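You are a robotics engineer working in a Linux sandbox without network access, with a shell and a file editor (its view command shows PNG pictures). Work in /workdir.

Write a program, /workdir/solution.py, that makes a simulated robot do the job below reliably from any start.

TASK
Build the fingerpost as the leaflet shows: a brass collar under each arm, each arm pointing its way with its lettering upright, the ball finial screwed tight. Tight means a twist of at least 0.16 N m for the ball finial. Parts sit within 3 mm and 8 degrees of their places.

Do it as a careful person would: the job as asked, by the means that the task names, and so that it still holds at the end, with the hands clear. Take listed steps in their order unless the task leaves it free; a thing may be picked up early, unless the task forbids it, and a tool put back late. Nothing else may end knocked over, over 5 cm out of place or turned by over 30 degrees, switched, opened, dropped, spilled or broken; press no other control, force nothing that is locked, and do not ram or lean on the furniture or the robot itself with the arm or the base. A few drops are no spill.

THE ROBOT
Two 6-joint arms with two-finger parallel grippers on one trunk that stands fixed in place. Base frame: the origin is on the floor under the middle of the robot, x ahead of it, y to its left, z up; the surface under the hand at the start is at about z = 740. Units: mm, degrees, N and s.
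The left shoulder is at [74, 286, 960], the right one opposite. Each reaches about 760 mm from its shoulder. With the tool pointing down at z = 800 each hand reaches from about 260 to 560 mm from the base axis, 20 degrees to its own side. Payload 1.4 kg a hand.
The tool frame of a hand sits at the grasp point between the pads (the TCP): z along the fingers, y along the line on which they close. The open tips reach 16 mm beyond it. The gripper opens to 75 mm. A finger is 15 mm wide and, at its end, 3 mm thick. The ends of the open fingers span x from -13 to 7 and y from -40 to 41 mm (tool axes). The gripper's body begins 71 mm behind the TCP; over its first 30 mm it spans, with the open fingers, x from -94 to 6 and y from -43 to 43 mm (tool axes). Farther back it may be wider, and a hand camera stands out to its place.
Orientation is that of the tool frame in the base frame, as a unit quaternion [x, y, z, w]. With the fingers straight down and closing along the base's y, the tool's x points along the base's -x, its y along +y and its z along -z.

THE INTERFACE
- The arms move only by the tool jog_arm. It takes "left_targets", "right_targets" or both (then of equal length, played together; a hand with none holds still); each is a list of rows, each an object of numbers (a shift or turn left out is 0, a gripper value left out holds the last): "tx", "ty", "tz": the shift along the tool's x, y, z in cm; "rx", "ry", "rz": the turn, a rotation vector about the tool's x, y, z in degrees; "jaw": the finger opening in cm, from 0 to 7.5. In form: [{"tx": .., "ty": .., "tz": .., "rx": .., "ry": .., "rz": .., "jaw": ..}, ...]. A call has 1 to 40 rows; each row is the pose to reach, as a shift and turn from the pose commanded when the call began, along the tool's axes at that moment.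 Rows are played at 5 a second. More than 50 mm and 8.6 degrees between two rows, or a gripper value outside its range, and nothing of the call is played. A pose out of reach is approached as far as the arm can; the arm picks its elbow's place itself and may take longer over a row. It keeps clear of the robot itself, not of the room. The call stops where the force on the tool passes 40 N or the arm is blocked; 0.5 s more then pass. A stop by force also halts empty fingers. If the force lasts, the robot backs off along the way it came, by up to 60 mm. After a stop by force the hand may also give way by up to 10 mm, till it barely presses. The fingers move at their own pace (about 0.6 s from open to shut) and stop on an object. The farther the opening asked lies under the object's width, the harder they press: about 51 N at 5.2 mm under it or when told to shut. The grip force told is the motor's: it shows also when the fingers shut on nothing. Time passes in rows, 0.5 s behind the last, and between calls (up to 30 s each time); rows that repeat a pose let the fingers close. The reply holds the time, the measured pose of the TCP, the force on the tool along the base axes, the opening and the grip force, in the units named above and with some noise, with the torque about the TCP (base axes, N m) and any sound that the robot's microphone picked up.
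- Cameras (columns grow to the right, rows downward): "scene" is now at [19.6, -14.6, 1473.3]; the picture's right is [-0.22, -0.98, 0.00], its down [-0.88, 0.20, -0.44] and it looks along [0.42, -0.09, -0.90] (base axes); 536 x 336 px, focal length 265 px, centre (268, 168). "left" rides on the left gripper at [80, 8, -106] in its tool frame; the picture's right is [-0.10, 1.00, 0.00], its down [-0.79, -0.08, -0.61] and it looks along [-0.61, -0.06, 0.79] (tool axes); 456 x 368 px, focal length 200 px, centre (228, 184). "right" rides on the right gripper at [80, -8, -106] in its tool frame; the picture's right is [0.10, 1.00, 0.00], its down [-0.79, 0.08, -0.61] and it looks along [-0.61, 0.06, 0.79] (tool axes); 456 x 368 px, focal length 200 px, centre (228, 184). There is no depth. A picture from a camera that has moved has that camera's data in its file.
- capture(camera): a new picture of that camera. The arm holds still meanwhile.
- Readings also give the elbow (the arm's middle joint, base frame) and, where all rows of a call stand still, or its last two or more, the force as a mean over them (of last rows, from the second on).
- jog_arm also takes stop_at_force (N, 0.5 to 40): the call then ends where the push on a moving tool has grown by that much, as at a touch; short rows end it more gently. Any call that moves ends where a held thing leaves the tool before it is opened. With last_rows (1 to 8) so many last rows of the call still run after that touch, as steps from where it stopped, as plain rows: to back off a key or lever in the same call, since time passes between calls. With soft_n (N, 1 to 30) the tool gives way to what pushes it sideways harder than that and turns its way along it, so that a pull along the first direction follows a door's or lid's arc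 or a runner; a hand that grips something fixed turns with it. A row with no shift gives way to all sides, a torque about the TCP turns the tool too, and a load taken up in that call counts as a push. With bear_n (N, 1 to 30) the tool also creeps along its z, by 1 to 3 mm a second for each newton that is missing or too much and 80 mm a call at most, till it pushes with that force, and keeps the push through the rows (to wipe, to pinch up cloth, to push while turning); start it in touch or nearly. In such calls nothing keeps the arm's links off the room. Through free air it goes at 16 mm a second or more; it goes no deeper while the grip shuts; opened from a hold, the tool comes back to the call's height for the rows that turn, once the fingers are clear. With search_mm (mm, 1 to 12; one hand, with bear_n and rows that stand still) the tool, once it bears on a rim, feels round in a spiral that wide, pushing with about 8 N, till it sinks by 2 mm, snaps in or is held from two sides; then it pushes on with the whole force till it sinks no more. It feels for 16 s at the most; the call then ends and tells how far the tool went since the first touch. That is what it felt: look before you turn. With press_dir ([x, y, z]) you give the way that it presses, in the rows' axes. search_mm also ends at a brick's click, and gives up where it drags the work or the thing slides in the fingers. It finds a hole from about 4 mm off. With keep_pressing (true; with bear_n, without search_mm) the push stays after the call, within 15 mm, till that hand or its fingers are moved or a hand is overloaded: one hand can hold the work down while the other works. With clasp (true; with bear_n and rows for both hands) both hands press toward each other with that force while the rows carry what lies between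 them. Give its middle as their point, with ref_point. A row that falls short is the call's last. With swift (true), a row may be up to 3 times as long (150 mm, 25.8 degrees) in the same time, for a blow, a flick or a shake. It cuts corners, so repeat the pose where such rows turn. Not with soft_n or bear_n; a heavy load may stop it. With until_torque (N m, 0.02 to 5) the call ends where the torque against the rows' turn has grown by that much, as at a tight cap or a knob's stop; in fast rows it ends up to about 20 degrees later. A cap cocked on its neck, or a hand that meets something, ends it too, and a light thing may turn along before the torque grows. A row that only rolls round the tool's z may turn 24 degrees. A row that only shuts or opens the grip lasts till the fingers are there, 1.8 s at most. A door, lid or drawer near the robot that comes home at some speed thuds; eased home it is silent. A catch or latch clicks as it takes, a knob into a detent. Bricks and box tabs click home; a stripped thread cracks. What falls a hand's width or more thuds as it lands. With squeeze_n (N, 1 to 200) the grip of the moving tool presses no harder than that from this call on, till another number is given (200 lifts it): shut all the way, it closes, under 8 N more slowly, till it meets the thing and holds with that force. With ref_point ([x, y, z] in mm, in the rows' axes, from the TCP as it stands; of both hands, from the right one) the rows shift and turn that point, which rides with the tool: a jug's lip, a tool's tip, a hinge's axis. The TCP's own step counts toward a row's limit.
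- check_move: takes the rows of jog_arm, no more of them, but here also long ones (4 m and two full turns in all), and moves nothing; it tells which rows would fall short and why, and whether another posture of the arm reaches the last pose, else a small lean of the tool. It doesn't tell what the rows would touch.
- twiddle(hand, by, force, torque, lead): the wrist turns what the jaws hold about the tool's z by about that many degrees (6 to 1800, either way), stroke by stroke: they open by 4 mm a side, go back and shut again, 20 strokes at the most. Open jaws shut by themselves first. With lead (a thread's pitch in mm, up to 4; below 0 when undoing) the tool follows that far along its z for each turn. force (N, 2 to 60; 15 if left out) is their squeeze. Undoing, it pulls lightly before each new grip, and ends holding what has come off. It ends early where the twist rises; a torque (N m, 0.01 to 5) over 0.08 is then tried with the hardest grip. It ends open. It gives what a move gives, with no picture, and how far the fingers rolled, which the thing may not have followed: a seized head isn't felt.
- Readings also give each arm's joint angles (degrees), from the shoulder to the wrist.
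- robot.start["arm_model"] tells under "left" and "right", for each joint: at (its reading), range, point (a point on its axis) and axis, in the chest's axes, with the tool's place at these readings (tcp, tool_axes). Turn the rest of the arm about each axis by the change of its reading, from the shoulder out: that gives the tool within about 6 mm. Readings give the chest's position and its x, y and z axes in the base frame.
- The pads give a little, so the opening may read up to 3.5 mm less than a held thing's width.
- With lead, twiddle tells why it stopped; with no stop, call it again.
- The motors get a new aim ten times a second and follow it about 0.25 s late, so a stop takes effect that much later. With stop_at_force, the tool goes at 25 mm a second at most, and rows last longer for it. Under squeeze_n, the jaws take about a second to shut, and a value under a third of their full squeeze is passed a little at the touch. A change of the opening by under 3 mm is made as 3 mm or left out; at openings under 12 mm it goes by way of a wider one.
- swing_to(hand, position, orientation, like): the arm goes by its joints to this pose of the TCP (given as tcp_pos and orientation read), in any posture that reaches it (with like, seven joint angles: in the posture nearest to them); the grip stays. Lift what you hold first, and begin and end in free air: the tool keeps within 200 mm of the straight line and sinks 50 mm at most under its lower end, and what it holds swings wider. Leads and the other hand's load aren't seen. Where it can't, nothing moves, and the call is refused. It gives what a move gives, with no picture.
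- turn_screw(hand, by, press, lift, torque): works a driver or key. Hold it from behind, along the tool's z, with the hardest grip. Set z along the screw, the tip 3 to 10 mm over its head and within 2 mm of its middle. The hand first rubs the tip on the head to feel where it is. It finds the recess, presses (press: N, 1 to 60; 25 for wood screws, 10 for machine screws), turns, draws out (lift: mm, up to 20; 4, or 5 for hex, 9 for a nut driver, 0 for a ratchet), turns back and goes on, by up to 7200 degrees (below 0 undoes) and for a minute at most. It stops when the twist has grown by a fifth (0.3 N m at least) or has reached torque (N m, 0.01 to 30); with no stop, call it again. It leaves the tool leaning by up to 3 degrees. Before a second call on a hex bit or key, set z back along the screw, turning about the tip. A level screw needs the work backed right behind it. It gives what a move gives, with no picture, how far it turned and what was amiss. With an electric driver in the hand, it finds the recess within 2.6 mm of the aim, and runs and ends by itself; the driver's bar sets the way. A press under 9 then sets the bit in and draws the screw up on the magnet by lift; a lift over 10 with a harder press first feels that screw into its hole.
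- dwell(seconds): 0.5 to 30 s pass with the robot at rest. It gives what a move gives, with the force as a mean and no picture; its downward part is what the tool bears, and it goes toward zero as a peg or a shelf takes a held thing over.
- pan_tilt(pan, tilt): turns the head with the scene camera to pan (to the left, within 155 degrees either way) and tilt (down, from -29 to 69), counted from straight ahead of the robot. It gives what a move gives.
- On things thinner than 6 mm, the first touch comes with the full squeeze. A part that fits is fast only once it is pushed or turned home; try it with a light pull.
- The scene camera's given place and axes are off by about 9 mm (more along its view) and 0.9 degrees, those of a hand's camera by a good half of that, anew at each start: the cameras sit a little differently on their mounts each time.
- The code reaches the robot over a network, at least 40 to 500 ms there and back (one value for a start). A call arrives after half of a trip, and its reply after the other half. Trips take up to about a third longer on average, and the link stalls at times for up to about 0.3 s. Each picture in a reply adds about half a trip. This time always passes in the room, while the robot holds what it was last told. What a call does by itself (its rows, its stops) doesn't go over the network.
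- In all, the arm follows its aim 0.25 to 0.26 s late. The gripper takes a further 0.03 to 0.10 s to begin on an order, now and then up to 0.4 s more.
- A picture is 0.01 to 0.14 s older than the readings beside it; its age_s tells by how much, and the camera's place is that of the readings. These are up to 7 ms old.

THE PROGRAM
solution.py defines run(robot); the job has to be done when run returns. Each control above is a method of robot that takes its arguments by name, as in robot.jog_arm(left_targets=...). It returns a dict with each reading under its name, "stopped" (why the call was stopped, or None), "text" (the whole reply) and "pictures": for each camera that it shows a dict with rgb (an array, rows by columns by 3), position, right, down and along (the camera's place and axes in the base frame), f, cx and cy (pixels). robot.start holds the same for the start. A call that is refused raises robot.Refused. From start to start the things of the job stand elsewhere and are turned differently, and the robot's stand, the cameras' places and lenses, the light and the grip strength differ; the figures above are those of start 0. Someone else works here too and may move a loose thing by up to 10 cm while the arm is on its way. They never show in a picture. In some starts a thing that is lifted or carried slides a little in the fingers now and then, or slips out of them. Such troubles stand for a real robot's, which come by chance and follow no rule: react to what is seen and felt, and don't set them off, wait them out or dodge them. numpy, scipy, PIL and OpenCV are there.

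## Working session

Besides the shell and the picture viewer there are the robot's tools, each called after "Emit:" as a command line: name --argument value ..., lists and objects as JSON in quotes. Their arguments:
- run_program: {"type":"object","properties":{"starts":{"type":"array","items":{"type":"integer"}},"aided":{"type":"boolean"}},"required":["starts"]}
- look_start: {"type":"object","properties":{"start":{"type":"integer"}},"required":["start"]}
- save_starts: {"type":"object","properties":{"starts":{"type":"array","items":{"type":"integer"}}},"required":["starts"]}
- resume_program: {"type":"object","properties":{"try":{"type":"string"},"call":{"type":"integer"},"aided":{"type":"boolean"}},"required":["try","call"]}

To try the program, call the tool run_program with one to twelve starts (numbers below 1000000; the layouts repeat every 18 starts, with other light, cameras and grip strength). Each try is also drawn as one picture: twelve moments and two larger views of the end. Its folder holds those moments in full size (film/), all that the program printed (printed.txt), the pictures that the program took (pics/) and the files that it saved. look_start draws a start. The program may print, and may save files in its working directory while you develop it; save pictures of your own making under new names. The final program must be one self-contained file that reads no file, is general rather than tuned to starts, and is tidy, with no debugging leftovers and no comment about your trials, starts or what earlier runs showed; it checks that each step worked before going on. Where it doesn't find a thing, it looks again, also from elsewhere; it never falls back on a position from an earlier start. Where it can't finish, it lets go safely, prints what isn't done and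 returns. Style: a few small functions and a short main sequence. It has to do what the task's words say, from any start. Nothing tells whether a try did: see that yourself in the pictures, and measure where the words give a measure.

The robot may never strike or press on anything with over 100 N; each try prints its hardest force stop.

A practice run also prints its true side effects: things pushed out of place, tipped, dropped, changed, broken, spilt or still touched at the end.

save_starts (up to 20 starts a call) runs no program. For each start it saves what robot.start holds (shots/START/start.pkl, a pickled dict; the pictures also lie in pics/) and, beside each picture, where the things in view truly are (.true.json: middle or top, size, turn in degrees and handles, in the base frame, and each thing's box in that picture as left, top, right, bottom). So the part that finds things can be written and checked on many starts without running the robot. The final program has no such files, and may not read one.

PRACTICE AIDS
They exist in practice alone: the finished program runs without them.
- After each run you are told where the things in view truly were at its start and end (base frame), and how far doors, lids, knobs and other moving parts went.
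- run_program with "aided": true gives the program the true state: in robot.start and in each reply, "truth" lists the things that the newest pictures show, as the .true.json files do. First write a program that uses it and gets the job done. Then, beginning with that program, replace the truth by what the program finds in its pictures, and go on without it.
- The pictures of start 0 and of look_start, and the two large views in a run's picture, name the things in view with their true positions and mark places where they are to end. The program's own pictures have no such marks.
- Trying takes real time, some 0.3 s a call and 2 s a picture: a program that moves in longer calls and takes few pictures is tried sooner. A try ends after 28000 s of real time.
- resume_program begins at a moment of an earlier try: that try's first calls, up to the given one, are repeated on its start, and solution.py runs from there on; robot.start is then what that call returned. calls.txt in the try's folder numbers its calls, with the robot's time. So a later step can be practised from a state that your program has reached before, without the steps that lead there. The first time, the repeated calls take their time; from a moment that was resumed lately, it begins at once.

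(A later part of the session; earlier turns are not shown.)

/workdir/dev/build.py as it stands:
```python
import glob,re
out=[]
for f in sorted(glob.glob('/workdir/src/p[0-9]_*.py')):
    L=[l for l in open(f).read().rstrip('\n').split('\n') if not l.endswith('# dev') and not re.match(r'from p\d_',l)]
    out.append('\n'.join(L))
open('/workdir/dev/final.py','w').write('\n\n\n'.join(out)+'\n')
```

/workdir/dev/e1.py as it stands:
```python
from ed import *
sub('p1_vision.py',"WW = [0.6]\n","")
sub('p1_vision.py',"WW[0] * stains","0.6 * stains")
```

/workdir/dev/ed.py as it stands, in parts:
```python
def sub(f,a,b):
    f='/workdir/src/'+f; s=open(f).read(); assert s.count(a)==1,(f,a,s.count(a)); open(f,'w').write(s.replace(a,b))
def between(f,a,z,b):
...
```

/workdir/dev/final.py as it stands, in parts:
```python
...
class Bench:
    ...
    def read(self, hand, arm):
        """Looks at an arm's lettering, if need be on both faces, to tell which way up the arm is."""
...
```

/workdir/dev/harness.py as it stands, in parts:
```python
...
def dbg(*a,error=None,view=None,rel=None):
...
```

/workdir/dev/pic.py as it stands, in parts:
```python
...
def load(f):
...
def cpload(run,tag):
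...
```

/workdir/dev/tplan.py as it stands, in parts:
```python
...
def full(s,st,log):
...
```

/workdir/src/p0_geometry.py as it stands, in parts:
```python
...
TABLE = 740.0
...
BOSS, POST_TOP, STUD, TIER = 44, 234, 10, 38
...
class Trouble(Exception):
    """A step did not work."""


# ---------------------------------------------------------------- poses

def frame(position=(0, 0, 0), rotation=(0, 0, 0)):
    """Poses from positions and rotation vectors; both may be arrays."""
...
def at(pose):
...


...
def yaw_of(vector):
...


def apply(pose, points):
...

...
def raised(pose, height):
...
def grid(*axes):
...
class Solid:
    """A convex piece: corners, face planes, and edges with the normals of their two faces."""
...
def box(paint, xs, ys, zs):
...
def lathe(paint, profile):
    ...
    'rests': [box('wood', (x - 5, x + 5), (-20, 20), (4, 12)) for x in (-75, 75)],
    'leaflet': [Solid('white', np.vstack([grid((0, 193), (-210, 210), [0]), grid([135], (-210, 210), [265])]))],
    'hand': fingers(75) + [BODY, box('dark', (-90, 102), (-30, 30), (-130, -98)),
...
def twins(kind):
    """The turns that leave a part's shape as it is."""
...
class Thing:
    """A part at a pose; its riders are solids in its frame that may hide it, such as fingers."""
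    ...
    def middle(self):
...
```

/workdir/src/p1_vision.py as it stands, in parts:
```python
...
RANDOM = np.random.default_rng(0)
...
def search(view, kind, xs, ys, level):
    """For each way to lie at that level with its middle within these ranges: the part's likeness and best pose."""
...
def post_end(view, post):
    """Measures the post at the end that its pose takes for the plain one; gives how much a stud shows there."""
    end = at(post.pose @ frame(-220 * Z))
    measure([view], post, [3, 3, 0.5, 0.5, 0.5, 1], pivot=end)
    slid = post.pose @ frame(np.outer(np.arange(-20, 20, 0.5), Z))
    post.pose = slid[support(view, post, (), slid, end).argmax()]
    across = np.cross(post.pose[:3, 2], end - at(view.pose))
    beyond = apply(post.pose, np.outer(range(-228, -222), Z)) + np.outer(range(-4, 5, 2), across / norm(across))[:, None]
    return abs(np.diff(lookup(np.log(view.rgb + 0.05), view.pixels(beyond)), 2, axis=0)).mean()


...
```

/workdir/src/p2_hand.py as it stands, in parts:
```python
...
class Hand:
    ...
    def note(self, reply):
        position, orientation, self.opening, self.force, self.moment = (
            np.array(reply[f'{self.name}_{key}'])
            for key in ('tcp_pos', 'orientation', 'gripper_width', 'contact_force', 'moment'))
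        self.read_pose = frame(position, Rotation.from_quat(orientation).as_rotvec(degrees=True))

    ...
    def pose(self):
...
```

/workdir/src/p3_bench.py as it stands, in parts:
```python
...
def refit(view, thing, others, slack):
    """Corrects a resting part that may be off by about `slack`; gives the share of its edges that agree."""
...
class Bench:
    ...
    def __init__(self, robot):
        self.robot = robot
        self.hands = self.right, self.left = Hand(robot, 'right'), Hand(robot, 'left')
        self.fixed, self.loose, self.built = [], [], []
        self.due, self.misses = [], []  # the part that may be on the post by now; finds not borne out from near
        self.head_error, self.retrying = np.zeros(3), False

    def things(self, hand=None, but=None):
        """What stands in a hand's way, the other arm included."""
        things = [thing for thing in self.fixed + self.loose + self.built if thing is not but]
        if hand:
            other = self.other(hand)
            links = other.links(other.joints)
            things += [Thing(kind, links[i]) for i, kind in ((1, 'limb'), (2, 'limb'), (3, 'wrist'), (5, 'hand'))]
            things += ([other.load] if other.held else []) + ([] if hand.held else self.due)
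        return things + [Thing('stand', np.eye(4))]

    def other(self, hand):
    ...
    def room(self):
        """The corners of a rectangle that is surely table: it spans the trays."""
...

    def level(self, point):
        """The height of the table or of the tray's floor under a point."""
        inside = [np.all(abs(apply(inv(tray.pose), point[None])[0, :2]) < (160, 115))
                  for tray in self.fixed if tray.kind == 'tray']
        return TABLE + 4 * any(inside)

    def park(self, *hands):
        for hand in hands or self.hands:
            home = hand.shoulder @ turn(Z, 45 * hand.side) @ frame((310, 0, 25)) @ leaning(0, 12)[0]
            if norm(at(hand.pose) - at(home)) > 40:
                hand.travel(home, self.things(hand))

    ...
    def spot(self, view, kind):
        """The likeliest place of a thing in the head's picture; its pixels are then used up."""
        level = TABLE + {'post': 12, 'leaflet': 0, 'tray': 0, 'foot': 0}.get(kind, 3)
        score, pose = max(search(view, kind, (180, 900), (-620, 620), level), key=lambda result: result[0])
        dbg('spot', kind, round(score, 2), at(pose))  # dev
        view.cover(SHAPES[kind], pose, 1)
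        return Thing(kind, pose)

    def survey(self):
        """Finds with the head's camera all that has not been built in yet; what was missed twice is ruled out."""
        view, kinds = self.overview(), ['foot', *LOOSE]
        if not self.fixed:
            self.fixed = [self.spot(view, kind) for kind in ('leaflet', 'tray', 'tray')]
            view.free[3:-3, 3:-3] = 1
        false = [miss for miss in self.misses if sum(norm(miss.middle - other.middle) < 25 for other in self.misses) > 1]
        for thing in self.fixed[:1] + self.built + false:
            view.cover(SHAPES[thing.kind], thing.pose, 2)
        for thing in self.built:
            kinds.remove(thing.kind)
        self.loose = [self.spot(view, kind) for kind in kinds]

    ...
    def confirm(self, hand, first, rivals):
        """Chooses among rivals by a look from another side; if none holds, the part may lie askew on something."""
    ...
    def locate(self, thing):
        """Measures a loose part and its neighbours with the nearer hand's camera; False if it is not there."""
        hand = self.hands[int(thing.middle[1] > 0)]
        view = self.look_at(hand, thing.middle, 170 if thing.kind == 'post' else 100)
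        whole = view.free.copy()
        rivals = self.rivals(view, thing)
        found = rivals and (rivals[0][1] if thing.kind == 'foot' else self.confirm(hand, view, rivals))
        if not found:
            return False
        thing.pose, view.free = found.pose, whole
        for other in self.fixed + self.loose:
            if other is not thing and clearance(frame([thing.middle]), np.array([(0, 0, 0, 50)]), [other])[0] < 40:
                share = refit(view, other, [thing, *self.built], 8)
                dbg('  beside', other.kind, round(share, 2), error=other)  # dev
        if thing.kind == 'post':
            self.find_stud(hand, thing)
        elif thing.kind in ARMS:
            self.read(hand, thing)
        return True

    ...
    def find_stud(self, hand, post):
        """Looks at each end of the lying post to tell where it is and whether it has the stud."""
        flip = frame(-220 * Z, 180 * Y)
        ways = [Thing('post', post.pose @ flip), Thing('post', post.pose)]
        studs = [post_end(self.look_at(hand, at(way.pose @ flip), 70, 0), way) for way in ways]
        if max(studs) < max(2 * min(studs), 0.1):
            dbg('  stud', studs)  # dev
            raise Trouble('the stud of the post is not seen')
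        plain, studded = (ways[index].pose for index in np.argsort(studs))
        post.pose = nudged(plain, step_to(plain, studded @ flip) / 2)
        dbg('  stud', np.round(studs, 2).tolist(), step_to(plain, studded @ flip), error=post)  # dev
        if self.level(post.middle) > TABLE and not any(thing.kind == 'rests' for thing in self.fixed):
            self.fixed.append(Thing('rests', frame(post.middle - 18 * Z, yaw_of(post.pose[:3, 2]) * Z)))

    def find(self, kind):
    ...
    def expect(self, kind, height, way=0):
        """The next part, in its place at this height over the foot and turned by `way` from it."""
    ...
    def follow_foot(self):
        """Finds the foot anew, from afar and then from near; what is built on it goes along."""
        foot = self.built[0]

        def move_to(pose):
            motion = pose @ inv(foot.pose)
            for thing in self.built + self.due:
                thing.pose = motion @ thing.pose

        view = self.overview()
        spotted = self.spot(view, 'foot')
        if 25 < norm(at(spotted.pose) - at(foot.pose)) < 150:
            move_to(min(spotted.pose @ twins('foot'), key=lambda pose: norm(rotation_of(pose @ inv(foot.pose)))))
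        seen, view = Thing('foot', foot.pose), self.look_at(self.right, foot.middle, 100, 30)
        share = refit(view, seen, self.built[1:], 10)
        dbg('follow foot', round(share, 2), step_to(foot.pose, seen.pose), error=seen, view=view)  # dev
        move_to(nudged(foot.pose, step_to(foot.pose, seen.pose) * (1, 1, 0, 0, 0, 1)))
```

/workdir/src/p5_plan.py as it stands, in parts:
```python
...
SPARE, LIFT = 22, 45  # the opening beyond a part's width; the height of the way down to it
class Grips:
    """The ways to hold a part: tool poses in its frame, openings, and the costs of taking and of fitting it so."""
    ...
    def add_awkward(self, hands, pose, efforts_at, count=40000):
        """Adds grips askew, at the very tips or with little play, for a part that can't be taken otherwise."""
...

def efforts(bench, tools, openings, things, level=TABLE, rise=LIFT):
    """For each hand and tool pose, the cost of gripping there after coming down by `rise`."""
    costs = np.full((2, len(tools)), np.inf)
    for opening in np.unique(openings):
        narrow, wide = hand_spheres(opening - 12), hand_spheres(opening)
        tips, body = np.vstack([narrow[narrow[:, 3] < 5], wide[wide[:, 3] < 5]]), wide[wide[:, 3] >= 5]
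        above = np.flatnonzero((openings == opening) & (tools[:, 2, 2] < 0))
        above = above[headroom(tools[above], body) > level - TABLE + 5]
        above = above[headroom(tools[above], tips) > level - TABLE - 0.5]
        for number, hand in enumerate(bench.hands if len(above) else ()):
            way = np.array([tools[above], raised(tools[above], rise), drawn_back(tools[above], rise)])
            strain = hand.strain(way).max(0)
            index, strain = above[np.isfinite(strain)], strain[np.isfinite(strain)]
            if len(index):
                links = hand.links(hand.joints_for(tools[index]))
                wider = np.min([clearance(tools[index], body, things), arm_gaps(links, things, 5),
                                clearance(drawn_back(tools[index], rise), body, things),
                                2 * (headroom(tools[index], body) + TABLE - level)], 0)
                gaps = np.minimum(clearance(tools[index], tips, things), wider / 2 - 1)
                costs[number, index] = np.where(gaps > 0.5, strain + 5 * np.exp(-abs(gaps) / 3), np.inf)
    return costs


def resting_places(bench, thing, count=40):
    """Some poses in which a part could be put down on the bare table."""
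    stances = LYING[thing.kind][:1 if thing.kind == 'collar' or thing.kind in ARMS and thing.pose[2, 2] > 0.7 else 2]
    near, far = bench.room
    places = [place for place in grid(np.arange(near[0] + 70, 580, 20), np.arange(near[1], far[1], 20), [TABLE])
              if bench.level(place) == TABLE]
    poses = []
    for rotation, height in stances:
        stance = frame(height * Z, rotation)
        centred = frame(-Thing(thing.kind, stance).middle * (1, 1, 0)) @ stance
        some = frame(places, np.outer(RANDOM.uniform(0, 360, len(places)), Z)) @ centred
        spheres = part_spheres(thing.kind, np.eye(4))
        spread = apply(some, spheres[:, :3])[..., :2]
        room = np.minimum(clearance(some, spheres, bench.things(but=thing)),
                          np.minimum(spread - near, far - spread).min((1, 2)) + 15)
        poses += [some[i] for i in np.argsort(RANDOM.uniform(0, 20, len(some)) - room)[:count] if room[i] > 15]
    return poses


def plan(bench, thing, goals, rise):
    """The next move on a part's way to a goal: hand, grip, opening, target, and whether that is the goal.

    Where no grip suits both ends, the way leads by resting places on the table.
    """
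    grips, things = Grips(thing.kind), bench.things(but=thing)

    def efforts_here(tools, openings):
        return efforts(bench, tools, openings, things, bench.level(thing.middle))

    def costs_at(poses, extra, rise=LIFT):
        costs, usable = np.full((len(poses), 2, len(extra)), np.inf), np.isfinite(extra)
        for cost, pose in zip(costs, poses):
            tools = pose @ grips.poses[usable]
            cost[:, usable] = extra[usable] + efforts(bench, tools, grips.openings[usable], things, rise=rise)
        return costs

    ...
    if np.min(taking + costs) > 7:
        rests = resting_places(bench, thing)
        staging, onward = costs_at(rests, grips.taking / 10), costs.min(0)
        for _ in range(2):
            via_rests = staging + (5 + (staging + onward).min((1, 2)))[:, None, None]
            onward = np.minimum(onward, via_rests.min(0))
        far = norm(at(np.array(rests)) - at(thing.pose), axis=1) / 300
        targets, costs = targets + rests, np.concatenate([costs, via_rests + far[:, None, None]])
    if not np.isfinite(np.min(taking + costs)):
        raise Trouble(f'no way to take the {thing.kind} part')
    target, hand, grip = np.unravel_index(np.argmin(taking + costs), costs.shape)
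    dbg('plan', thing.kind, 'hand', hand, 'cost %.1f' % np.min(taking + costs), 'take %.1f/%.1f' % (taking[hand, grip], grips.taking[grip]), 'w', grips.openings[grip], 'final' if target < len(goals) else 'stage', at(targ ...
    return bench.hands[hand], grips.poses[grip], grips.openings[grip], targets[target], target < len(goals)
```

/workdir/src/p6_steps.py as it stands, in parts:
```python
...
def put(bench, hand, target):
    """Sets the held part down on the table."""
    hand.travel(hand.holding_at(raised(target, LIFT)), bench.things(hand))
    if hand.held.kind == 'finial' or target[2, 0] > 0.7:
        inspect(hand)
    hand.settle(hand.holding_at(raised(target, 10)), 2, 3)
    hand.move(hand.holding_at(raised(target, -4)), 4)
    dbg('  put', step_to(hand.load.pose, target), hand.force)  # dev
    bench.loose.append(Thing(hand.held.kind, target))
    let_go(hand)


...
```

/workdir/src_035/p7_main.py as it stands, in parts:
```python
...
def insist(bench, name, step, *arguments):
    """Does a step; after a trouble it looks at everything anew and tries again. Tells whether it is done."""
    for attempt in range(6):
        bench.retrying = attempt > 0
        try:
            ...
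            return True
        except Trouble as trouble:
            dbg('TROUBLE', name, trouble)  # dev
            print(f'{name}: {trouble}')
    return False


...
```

View /workdir/pics/peg.png

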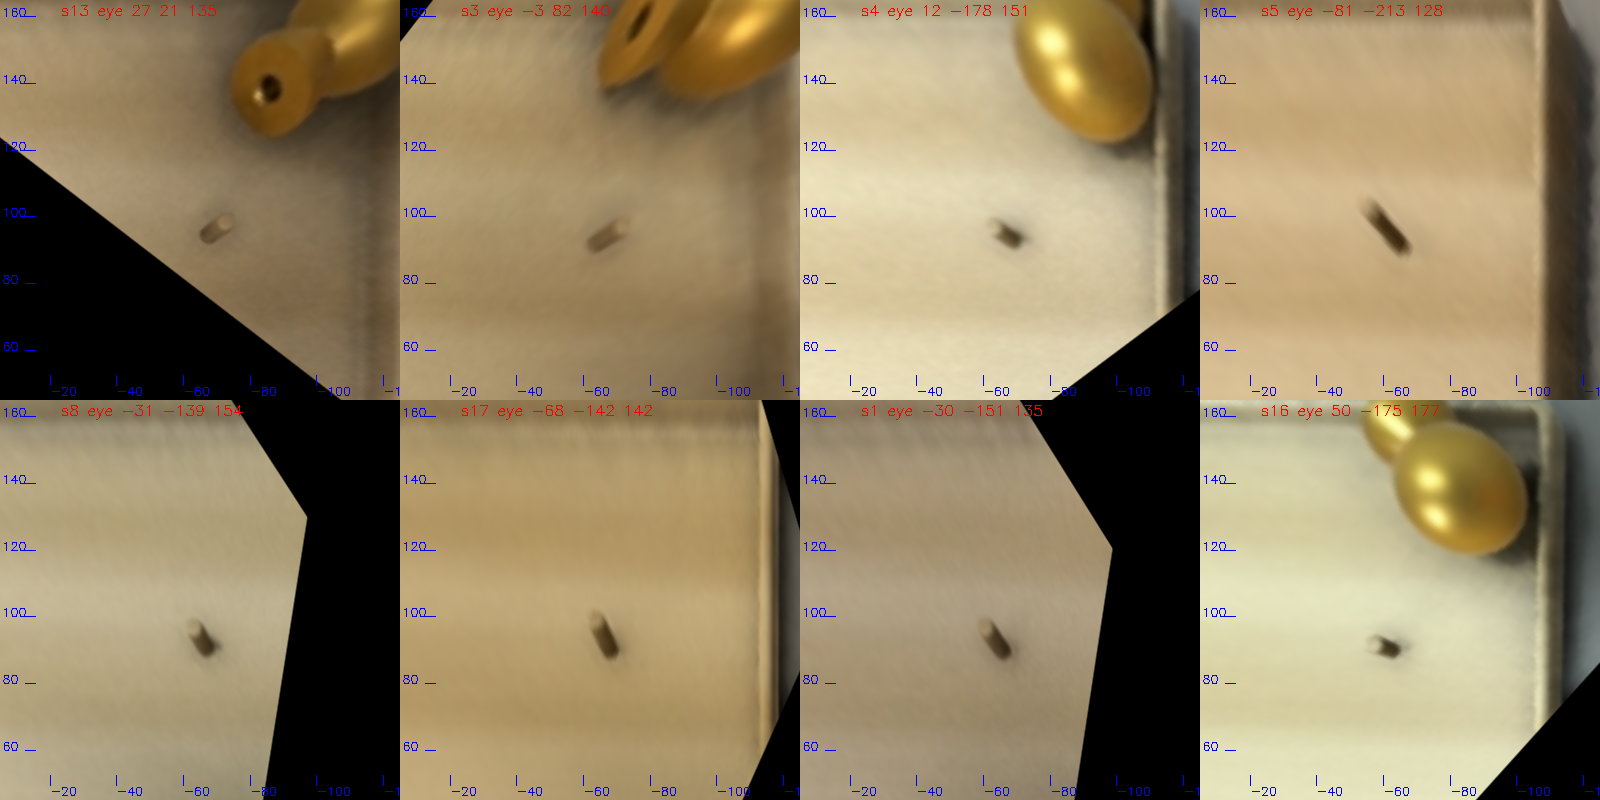

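```bash
cd /workdir/dev; export OMP_NUM_THREADS=1; cp -r ../src ../src_038; python - <<'E'
from ed import *
S='/workdir/src/'
sub(S+'p0_geometry.py',"""    'leaflet': [Solid('white',""","""    'peg': [box('wood', (88, 94), (-69, -63), (4, 12))],
    'cloth': [lathe(None, [(90, 0), (85, 60), (45, 115)])],
    'leaflet': [Solid('white',""")
sub(S+'p3_bench.py',"""        self.fixed, self.loose, self.built = [], [], []
""","""        self.fixed, self.loose, self.built, self.shunned = [], [], [], []
""")
sub(S+'p3_bench.py',"""        return things + [Thing('stand', np.eye(4))]
""","""        return things + self.shunned + [Thing('stand', np.eye(4))]
""")
between(S+'p3_bench.py',"    def level(self, point):","    def park(self","""    def tray_under(self, point):
        return next((tray for tray in self.fixed if tray.kind == 'tray'
                     and np.all(abs(apply(inv(tray.pose), point[None])[0, :2]) < (160, 115))), None)

    def level(self, point):
        \"\"\"The height of the table or of the tray's floor under a point.\"\"\"
        return TABLE + 4 * bool(self.tray_under(point))

""")
sub(S+'p3_bench.py',"""            view.free[3:-3, 3:-3] = 1
""","""            self.shunned = [Thing('cloth', frame((*self.room[0] + (320, -170), TABLE)))]  # beside the right tray
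            view.free[3:-3, 3:-3] = 1
""")
sub(S+'p3_bench.py',"""        if self.level(post.middle) > TABLE and not any(thing.kind == 'rests' for thing in self.fixed):
            self.fixed.append(Thing('rests', frame(post.middle - 18 * Z, yaw_of(post.pose[:3, 2]) * Z)))
""","""        tray = self.tray_under(post.middle)
        if tray and not any(thing.kind == 'rests' for thing in self.fixed):
            self.fixed.append(Thing('rests', frame(post.middle - 18 * Z, yaw_of(post.pose[:3, 2]) * Z)))
            self.shunned.append(Thing('peg', tray.pose))
""")
sub(S+'p5_plan.py','''def resting_places(bench, thing, count=40):
    """Some poses in which a part could be put down on the bare table."""''','''def resting_places(bench, thing, count=80):
    """Some poses in which a part could be put down on the table or, the post apart, in a tray."""''')
sub(S+'p5_plan.py','''    places = [place for place in grid(np.arange(near[0] + 70, 580, 20), np.arange(near[1], far[1], 20), [TABLE])
              if bench.level(place) == TABLE]
''','''    places = grid(np.arange(near[0] + 70, 580, 20), np.arange(near[1], far[1], 20), [TABLE])
    places[:, 2] = [bench.level(place) for place in places]
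    places = places[places[:, 2] == TABLE] if thing.kind == 'post' else places
''')
sub(S+'p5_plan.py','''efforts(bench, tools, grips.openings[usable], things, rise=rise)''','''efforts(bench, tools, grips.openings[usable], things,
                                                      bench.level(at(pose)), rise)''')
sub(S+'p5_plan.py','''things, level=TABLE, rise=LIFT):''','''things, level, rise=LIFT):''')
sub(S+'p5_plan.py','''the way leads by resting places on the table.''','''the way leads by resting places.''')
sub(S+'p6_steps.py','''    """Sets the held part down on the table."""''','''    """Sets the held part down."""''')
E
cat > t16.py <<'E'
from pic import *
import builtins,time,sys
builtins.dbg=lambda *a,**k: print('  ',*a[2:11],end=' |') if a[0]=='plan' else 0
from p7_main import *
for s in map(int,sys.argv[1:]):
    b=cpload('038_start%d'%s,2); t=[x for x in b.loose if x.kind=='finial'][0]
    b.shunned=[Thing('cloth', frame((*b.room[0] + (320, -170), TABLE))),Thing('peg',min((x for x in b.fixed if x.kind=='tray'),key=lambda x:x.middle[1]).pose)]
    d=load(sorted(glob.glob('/workdir/runs/038_start%d/d/*confirm.pkl'%s),key=lambda f:(load(f)['thing'].kind!='finial',f))[0]); t.pose=d['thing'].pose
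    fin=b.expect('finial',POST_TOP+26.5); print(s,at(t.pose),t.pose[:3,2].round(2),at(b.shunned[0].pose))
    for k in range(4):
        t0=time.time(); b.retrying=k>0
        try: plan(b,t,raised(fin.pose,8)@twins('finial'),35); print(' %.0fs'%(time.time()-t0))
        except Trouble as e: print(e)
E
(python t16.py 13 3 4 > /tmp/a.txt &  python t16.py 16 6 10 > /tmp/b.txt; wait); cat /tmp/a.txt /tmp/b.txt
```

```text
13 [ 630.6 -350.8  760.9] [ 0.6 -0.8  0.2] [ 650.1 -540.7  740. ]
no way to take the finial part
   hand 0 cost 22.0 take 1.3/0.4 w 54 stage [519.3 -45.8 756. ] q | 8s
no way to take the finial part
no way to take the finial part
3 [ 629.4 -443.7  759.1] [-0.1 -1.   0.1] [ 640.4 -643.   740. ]
   hand 0 cost 9.1 take 0.7/0.2 w 54 stage [ 391.4 -177.9  756. ] q | 6s
   hand 0 cost 9.2 take 1.2/0.7 w 54 stage [570.6 -98.  756. ] q | 7s
   hand 0 cost 9.1 take 1.1/0.3 w 54 stage [509.9 -78.  756. ] q | 8s
   hand 0 cost 8.4 take 1.2/0.4 w 54 stage [510.7 -78.  756. ] q | 6s
4 [ 569.5 -455.1  758.8] [-1.  -0.   0.2] [ 596.5 -643.6  740. ]
   hand 0 cost 8.0 take 1.4/0.2 w 54 stage [ 506.5 -133.6  766. ] q | 8s
   hand 0 cost 8.9 take 1.3/0.5 w 54 stage [ 446.5 -133.6  766. ] q | 8s
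   hand 0 cost 9.2 take 1.4/0.9 w 54 stage [ 546.5 -153.6  766. ] q | 9s
   hand 0 cost 8.1 take 1.2/0.5 w 54 stage [ 346.5 -173.6  766. ] q | 10s
16 [ 590.1 -343.7  760.3] [-0.7 -0.7  0.1] [ 591.4 -542.4  740. ]
   hand 0 cost 8.2 take 0.4/0.1 w 54 stage [338.9 243.3 756. ] q | 9s
   hand 0 cost 8.0 take 0.6/0.1 w 54 stage [381.4 207.6 766. ] q | 10s
   hand 0 cost 7.1 take 0.5/0.0 w 54 stage [561.4 -12.4 766. ] q | 11s
   hand 0 cost 8.1 take 0.4/0.0 w 54 stage [381.4 187.6 766. ] q | 11s
6 [ 762.8 -323.2  755.1] [1.  0.1 0.1] [ 646.5 -678.8  740. ]
   hand 0 cost 12.5 take 2.2/0.9 w 54 stage [ 457.1 -163.9  756. ] q | 7s
   hand 0 cost 15.2 take 2.3/0.4 w 54 stage [ 581.4 -229.8  756. ] q | 5s
   hand 0 cost 16.5 take 2.2/0.9 w 54 stage [ 517.6 -203.9  756. ] q | 5s
   hand 0 cost 14.9 take 2.4/0.9 w 54 stage [ 539.9 -205.2  756. ] q | 6s
10 [ 760.1 -256.2  757.9] [ 0.6 -0.8  0.1] [ 601.2 -641.2  740. ]
   hand 0 cost 10.9 take 2.0/0.5 w 54 stage [ 551.8 -176.2  756. ] q | 8s
   hand 0 cost 10.3 take 1.4/0.7 w 54 stage [ 551.7 -176.2  756. ] q | 7s
   hand 0 cost 13.5 take 2.5/0.3 w 54 stage [ 375.8 -173.2  756. ] q | 8s
   hand 0 cost 11.6 take 1.5/0.6 w 54 stage [ 353.4 -155.7  756. ] q | 8sTraceback (most recent call last):
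  File "<stdin>", line 3, in <module>
  File "/workdir/dev/ed.py", line 2, in sub
    f='/workdir/src/'+f; s=open(f).read(); assert s.count(a)==1,(f,a,s.count(a)); open(f,'w').write(s.replace(a,b))
                           ~~~~^^^
FileNotFoundError: [Errno 2] No such file or directory: '/workdir/src//workdir/src/p0_geometry.py'
```

```bash
cd /workdir/dev; export OMP_NUM_THREADS=1; cat ed.py; python - <<'E'
from ed import *
S=''
sub(S+'p0_geometry.py',"""    'leaflet': [Solid('white',""","""    'peg': [box('wood', (88, 94), (-69, -63), (4, 12))],
    'cloth': [lathe(None, [(90, 0), (85, 60), (45, 115)])],
    'leaflet': [Solid('white',""")
sub(S+'p3_bench.py',"""        self.fixed, self.loose, self.built = [], [], []
""","""        self.fixed, self.loose, self.built, self.shunned = [], [], [], []
""")
sub(S+'p3_bench.py',"""        return things + [Thing('stand', np.eye(4))]
""","""        return things + self.shunned + [Thing('stand', np.eye(4))]
""")
between(S+'p3_bench.py',"    def level(self, point):","    def park(self","""    def tray_under(self, point):
        return next((tray for tray in self.fixed if tray.kind == 'tray'
                     and np.all(abs(apply(inv(tray.pose), point[None])[0, :2]) < (160, 115))), None)

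    def level(self, point):
        \"\"\"The height of the table or of the tray's floor under a point.\"\"\"
        return TABLE + 4 * bool(self.tray_under(point))

""")
sub(S+'p3_bench.py',"""            view.free[3:-3, 3:-3] = 1
""","""            self.shunned = [Thing('cloth', frame((*self.room[0] + (320, -170), TABLE)))]  # beside the right tray
            view.free[3:-3, 3:-3] = 1
""")
sub(S+'p3_bench.py',"""        if self.level(post.middle) > TABLE and not any(thing.kind == 'rests' for thing in self.fixed):
            self.fixed.append(Thing('rests', frame(post.middle - 18 * Z, yaw_of(post.pose[:3, 2]) * Z)))
""","""        tray = self.tray_under(post.middle)
        if tray and not any(thing.kind == 'rests' for thing in self.fixed):
            self.fixed.append(Thing('rests', frame(post.middle - 18 * Z, yaw_of(post.pose[:3, 2]) * Z)))
            self.shunned.append(Thing('peg', tray.pose))
""")
sub(S+'p5_plan.py','''def resting_places(bench, thing, count=40):
    """Some poses in which a part could be put down on the bare table."""''','''def resting_places(bench, thing, count=80):
    """Some poses in which a part could be put down on the table or, the post apart, in a tray."""''')
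sub(S+'p5_plan.py','''    places = [place for place in grid(np.arange(near[0] + 70, 580, 20), np.arange(near[1], far[1], 20), [TABLE])
              if bench.level(place) == TABLE]
''','''    places = grid(np.arange(near[0] + 70, 580, 20), np.arange(near[1], far[1], 20), [TABLE])
    places[:, 2] = [bench.level(place) for place in places]
    places = places[places[:, 2] == TABLE] if thing.kind == 'post' else places
''')
sub(S+'p5_plan.py','''efforts(bench, tools, grips.openings[usable], things, rise=rise)''','''efforts(bench, tools, grips.openings[usable], things,
                                                      bench.level(at(pose)), rise)''')
sub(S+'p5_plan.py','''things, level=TABLE, rise=LIFT):''','''things, level, rise=LIFT):''')
sub(S+'p5_plan.py','''the way leads by resting places on the table.''','''the way leads by resting places.''')
sub(S+'p6_steps.py','''    """Sets the held part down on the table."""''','''    """Sets the held part down."""''')
E
grep -n "def level" -B5 -A8 ../src/p3_bench.py
(python t16.py 13 3 4 > /tmp/a.txt &  python t16.py 16 6 10 > /tmp/b.txt; wait); cat /tmp/a.txt /tmp/b.txt
```

```text
def sub(f,a,b):
    f='/workdir/src/'+f; s=open(f).read(); assert s.count(a)==1,(f,a,s.count(a)); open(f,'w').write(s.replace(a,b))
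def between(f,a,z,b):
    "replace from a up to (not including) z; z=None: to the end"
    f='/workdir/src/'+f; s=open(f).read(); assert s.count(a)==1,(f,a,s.count(a)); i=s.index(a); j=len(s) if z is None else s.index(z,i+len(a)); open(f,'w').write(s[:i]+b+s[j:])
50-
51-    def tray_under(self, point):
52-        return next((tray for tray in self.fixed if tray.kind == 'tray'
53-                     and np.all(abs(apply(inv(tray.pose), point[None])[0, :2]) < (160, 115))), None)
54-
55:    def level(self, point):
56-        """The height of the table or of the tray's floor under a point."""
57-        return TABLE + 4 * bool(self.tray_under(point))
58-
59-    def park(self, *hands):
60-        for hand in hands or self.hands:
61-            home = hand.shoulder @ turn(Z, 45 * hand.side) @ frame((310, 0, 25)) @ leaning(0, 12)[0]
62-            if norm(at(hand.pose) - at(home)) > 40:
63-                hand.travel(home, self.things(hand))
13 [ 630.6 -350.8  760.9] [ 0.6 -0.8  0.2] [ 650.1 -540.7  740. ]
   hand 0 cost 12.6 take 1.5/0.6 w 54 stage [ 495.3 -292.1  760. ] q | 10s
   hand 0 cost 8.6 take 1.3/0.2 w 54 stage [ 420.  -305.7  760. ] q | 10s
   hand 0 cost 8.6 take 1.2/0.3 w 54 stage [ 500.  -285.7  760. ] q | 8s
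   hand 0 cost 8.6 take 1.1/0.4 w 54 stage [ 421.1 -305.8  760. ] q | 10s
3 [ 629.4 -443.7  759.1] [-0.1 -1.   0.1] [ 640.4 -643.   740. ]
   hand 0 cost 7.6 take 1.1/0.2 w 54 stage [ 470.4 -393.   770. ] q | 10s
   hand 0 cost 7.7 take 1.3/0.2 w 54 stage [ 410.4 -393.   770. ] q | 13s
   hand 0 cost 7.4 take 1.1/0.2 w 54 stage [ 450.4 -393.   770. ] q | 12s
   hand 0 cost 7.9 take 0.8/0.2 w 54 stage [ 408.4 -377.5  760. ] q | 12s
4 [ 569.5 -455.1  758.8] [-1.  -0.   0.2] [ 596.5 -643.6  740. ]
   hand 0 cost 7.3 take 1.4/0.5 w 54 stage [ 446.5 -353.6  770. ] q | 11s
   hand 0 cost 7.1 take 1.2/0.4 w 54 stage [ 486.5 -373.6  770. ] q | 13s
   hand 0 cost 7.3 take 1.2/0.6 w 54 stage [ 426.5 -393.6  770. ] q | 13s
   hand 0 cost 7.1 take 1.2/0.2 w 54 stage [ 466.5 -373.6  770. ] q | 13s
16 [ 590.1 -343.7  760.3] [-0.7 -0.7  0.1] [ 591.4 -542.4  740. ]
   hand 0 cost 6.5 take 0.5/0.3 w 54 stage [ 401.4 -272.4  770. ] q | 10s
   hand 0 cost 6.1 take 0.5/0.2 w 54 stage [ 501.4 -312.4  770. ] q | 10s
   hand 0 cost 6.3 take 0.5/0.1 w 54 stage [ 501.4 -312.4  770. ] q | 11s
   hand 0 cost 6.3 take 0.5/0.2 w 54 stage [ 561.4 -252.4  770. ] q | 12s
6 [ 762.8 -323.2  755.1] [1.  0.1 0.1] [ 646.5 -678.8  740. ]
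   hand 0 cost 12.7 take 2.6/1.2 w 54 stage [ 436.  -433.8  760. ] q | 10s
   hand 0 cost 11.8 take 2.2/0.8 w 54 stage [556.4  36.2 756. ] q | 10s
   hand 0 cost 13.0 take 2.2/0.6 w 54 stage [ 456.4 -163.8  756. ] q | 11s
   hand 0 cost 13.0 take 2.9/1.4 w 54 stage [ 417.6 -433.7  760. ] q | 12s
10 [ 760.1 -256.2  757.9] [ 0.6 -0.8  0.1] [ 601.2 -641.2  740. ]
   hand 0 cost 12.5 take 2.1/1.4 w 54 stage [ 409.  -375.7  760. ] q | 10s
   hand 0 cost 10.5 take 1.3/0.6 w 54 stage [ 374.6 -367.6  760. ] q | 11s
   hand 0 cost 10.6 take 1.6/0.9 w 54 stage [ 375.3 -368.4  760. ] q | 11s
   hand 0 cost 8.7 take 1.4/0.7 w 54 stage [ 450.8 -316.2  760. ] q | 11s
```

```bash
cd /workdir; cp solution.py dev/driver.py; cat dev/driver.py; python dev/build.py; wc -l dev/final.py; awk 'length>120{print FILENAME":"NR": "length}' dev/final.py; grep -n "dbg\|save(\|checkpoint\|dev" dev/final.py; cat > dev/unused.py <<'E'
import ast,re,collections
src=open('/workdir/dev/final.py').read(); t=ast.parse(src)
loads=collections.Counter(n.id for n in ast.walk(t) if isinstance(n,ast.Name) and isinstance(n.ctx,ast.Load))
attrs=collections.Counter(n.attr for n in ast.walk(t) if isinstance(n,ast.Attribute) and isinstance(n.ctx,ast.Load))
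for n in t.body:
    if isinstance(n,(ast.FunctionDef,ast.ClassDef)) and not loads[n.name]: print('unused def',n.name)
    if isinstance(n,(ast.Import,ast.ImportFrom)):
        for a in n.names:
            if not loads[a.asname or a.name]: print('unused import',a.name)
    if isinstance(n,ast.Assign):
        for m in ast.walk(n):
            if isinstance(m,ast.Name) and isinstance(m.ctx,ast.Store) and not loads[m.id]: print('unused global',m.id)
for c in t.body:
    if isinstance(c,ast.ClassDef):
        for f in c.body:
            if isinstance(f,ast.FunctionDef) and not attrs[f.name] and not f.name.startswith('__'): print('unused method',f.name)
for n in ast.walk(t):
    if isinstance(n,ast.Attribute) and isinstance(n.ctx,ast.Store) and not attrs[n.attr]: print('unused attr',n.attr)
    if isinstance(n,ast.FunctionDef):
        L={m.id for m in ast.walk(n) if isinstance(m,ast.Name) and isinstance(m.ctx,ast.Load)}
        S={m.id for m in ast.walk(n) if isinstance(m,ast.Name) and isinstance(m.ctx,ast.Store)}|{a.arg for a in n.args.args}
        u=S-L-{'_','self'}
        if u: print('unused local in',n.name,u)
        if n.end_lineno-n.lineno>28: print('long',n.name,n.end_lineno-n.lineno+1)
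E
python dev/unused.py
```

```text
import sys; sys.path.insert(0,'/workdir/dev')
from harness import *
1558 dev/final.py
dev/final.py:542: 121
dev/final.py:838: 121
unused def run
long plan 37
unused local in spot {'score'}
unused local in locate {'share'}
unused local in follow_foot {'share'}
unused attr force
```

```bash
cd /workdir/dev; export OMP_NUM_THREADS=1; sed -n '542p;838p' final.py; python - <<'E'
from ed import *
sub('p3_bench.py',"""        score, pose = max(search(view, kind, (180, 900), (-620, 620), level), key=lambda result: result[0])
        dbg('spot', kind, round(score, 2), at(pose))  # dev
""","""        _, pose = max(search(view, kind, (180, 900), (-620, 620), level), key=lambda result: result[0])
        dbg('spot', kind, round(_, 2), at(pose))  # dev
""")
sub('p3_bench.py',"""                share = refit(view, other, [thing, *self.built], 8)
                dbg('  beside', other.kind, round(share, 2), error=other)  # dev
""","""                refit(view, other, [thing, *self.built], 8)
                dbg('  beside', other.kind, error=other)  # dev
""")
sub('p3_bench.py',"""        share = refit(view, seen, self.built[1:], 10)
        dbg('follow foot', round(share, 2), step_to""","""        refit(view, seen, self.built[1:], 10)
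        dbg('follow foot', step_to""")
sub('p3_bench.py',"""        false = [miss for miss in self.misses if sum(norm(miss.middle - other.middle) < 25 for other in self.misses) > 1]
""","""        false = [one for one in self.misses if sum(norm(one.middle - two.middle) < 25 for two in self.misses) > 1]
""")
sub('p2_hand.py',"""        position, orientation, self.opening, self.force, self.moment = (
            np.array(reply[f'{self.name}_{key}'])
            for key in ('tcp_pos', 'orientation', 'gripper_width', 'contact_force', 'moment'))
""","""        position, orientation, self.opening, self.moment = (
            np.array(reply[f'{self.name}_{key}']) for key in ('tcp_pos', 'orientation', 'gripper_width', 'moment'))
        self.force = np.array(reply[f'{self.name}_contact_force'])  # dev
""")
sub('p1_vision.py',"""    beyond = apply(post.pose, np.outer(range(-228, -222), Z)) + np.outer(range(-4, 5, 2), across / norm(across))[:, None]
""","""    sideways = np.outer(range(-4, 5, 2), across / norm(across))
    beyond = apply(post.pose, np.outer(range(-228, -222), Z)) + sideways[:, None]
""")
between('p5_plan.py',"def plan(bench","    if not np.isfinite(np.min(taking + costs)):",'''def taking_costs(bench, thing, grips):
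    """For each hand and grip, the cost of taking a part where it lies; awkward grips are added if need be."""
    def efforts_here(tools, openings):
        return efforts(bench, tools, openings, bench.things(but=thing), bench.level(thing.middle))

    whim = bench.retrying * RANDOM.normal(0, 0.7, 3)  # after a trouble, another grip may do better
    grips.taking = grips.taking + abs(grips.poses[:, :3, 2] @ whim)
    costs = grips.taking + efforts_here(thing.pose @ grips.poses, grips.openings)
    if costs.min() > 2 or thing.kind == 'finial' and thing.pose[2, 2] < 0.7:
        grips.add_awkward(bench.hands, thing.pose, efforts_here)
        costs = grips.taking + efforts_here(thing.pose @ grips.poses, grips.openings)
    return costs


def placing_costs(bench, thing, grips, poses, extra, rise):
    """For each pose, hand and grip, the cost of bringing a part down there, on top of the grips' extra costs."""
    costs, usable = np.full((len(poses), 2, len(extra)), np.inf), np.isfinite(extra)
    for cost, pose in zip(costs, poses):
        cost[:, usable] = extra[usable] + efforts(bench, pose @ grips.poses[usable], grips.openings[usable],
                                                  bench.things(but=thing), bench.level(at(pose)), rise)
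    return costs


def plan(bench, thing, goals, rise):
    """The next move on a part's way to a goal: hand, grip, opening, target, and whether that is the goal.

    Where no grip suits both ends, the way leads by resting places.
    """
    grips = Grips(thing.kind)
    taking = taking_costs(bench, thing, grips)
    targets, costs = list(goals), placing_costs(bench, thing, grips, goals, grips.building, rise)
    if np.min(taking + costs) > 7:
        rests = resting_places(bench, thing)
        staging, onward = placing_costs(bench, thing, grips, rests, grips.taking / 10, LIFT), costs.min(0)
        for _ in range(2):
            via_rests = staging + (5 + (staging + onward).min((1, 2)))[:, None, None]
            onward = np.minimum(onward, via_rests.min(0))
        far = norm(at(np.array(rests)) - at(thing.pose), axis=1) / 300
        targets, costs = targets + rests, np.concatenate([costs, via_rests + far[:, None, None]])
''')
E
python build.py; awk 'length>120{print FILENAME":"NR": "length}' final.py; python unused.py; python t16.py 13
```

```text
    beyond = apply(post.pose, np.outer(range(-228, -222), Z)) + np.outer(range(-4, 5, 2), across / norm(across))[:, None]
        false = [miss for miss in self.misses if sum(norm(miss.middle - other.middle) < 25 for other in self.misses) > 1]
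unused def run
13 [ 630.6 -350.8  760.9] [ 0.6 -0.8  0.2] [ 650.1 -540.7  740. ]
   hand 0 cost 12.6 take 1.5/0.6 w 54 stage [ 495.3 -292.1  760. ] q | 10s
   hand 0 cost 8.6 take 1.3/0.2 w 54 stage [ 420.  -305.7  760. ] q | 9s
   hand 0 cost 8.6 take 1.2/0.3 w 54 stage [ 500.  -285.7  760. ] q | 8s
   hand 0 cost 8.6 take 1.1/0.4 w 54 stage [ 421.1 -305.8  760. ] q | 10s
```

```bash
cd /workdir/dev; python - <<'E'
from ed import *
sub('p0_geometry.py','''    """A step did not work."""
''','''    """A step did not work."""


TROUBLES = Trouble, ValueError, IndexError  # the latter two where a fit or a choice has nothing to go on
''')
sub('p7_main.py',"""        except Trouble as trouble:
            dbg('TROUBLE', name, trouble)  # dev""","""        except TROUBLES as trouble:
            dbg('TROUBLE', name, repr(trouble))  # dev""")
sub('p7_main.py',"""        except Trouble as trouble:
            print(f'while""","""        except TROUBLES as trouble:
            print(f'while""")
E
python build.py; python unused.py; cp final.py ../solution.py; cp final.py final_039.py; cd ..; python -c "import solution"; rm -rf __pycache__
```

```text
unused def run
```

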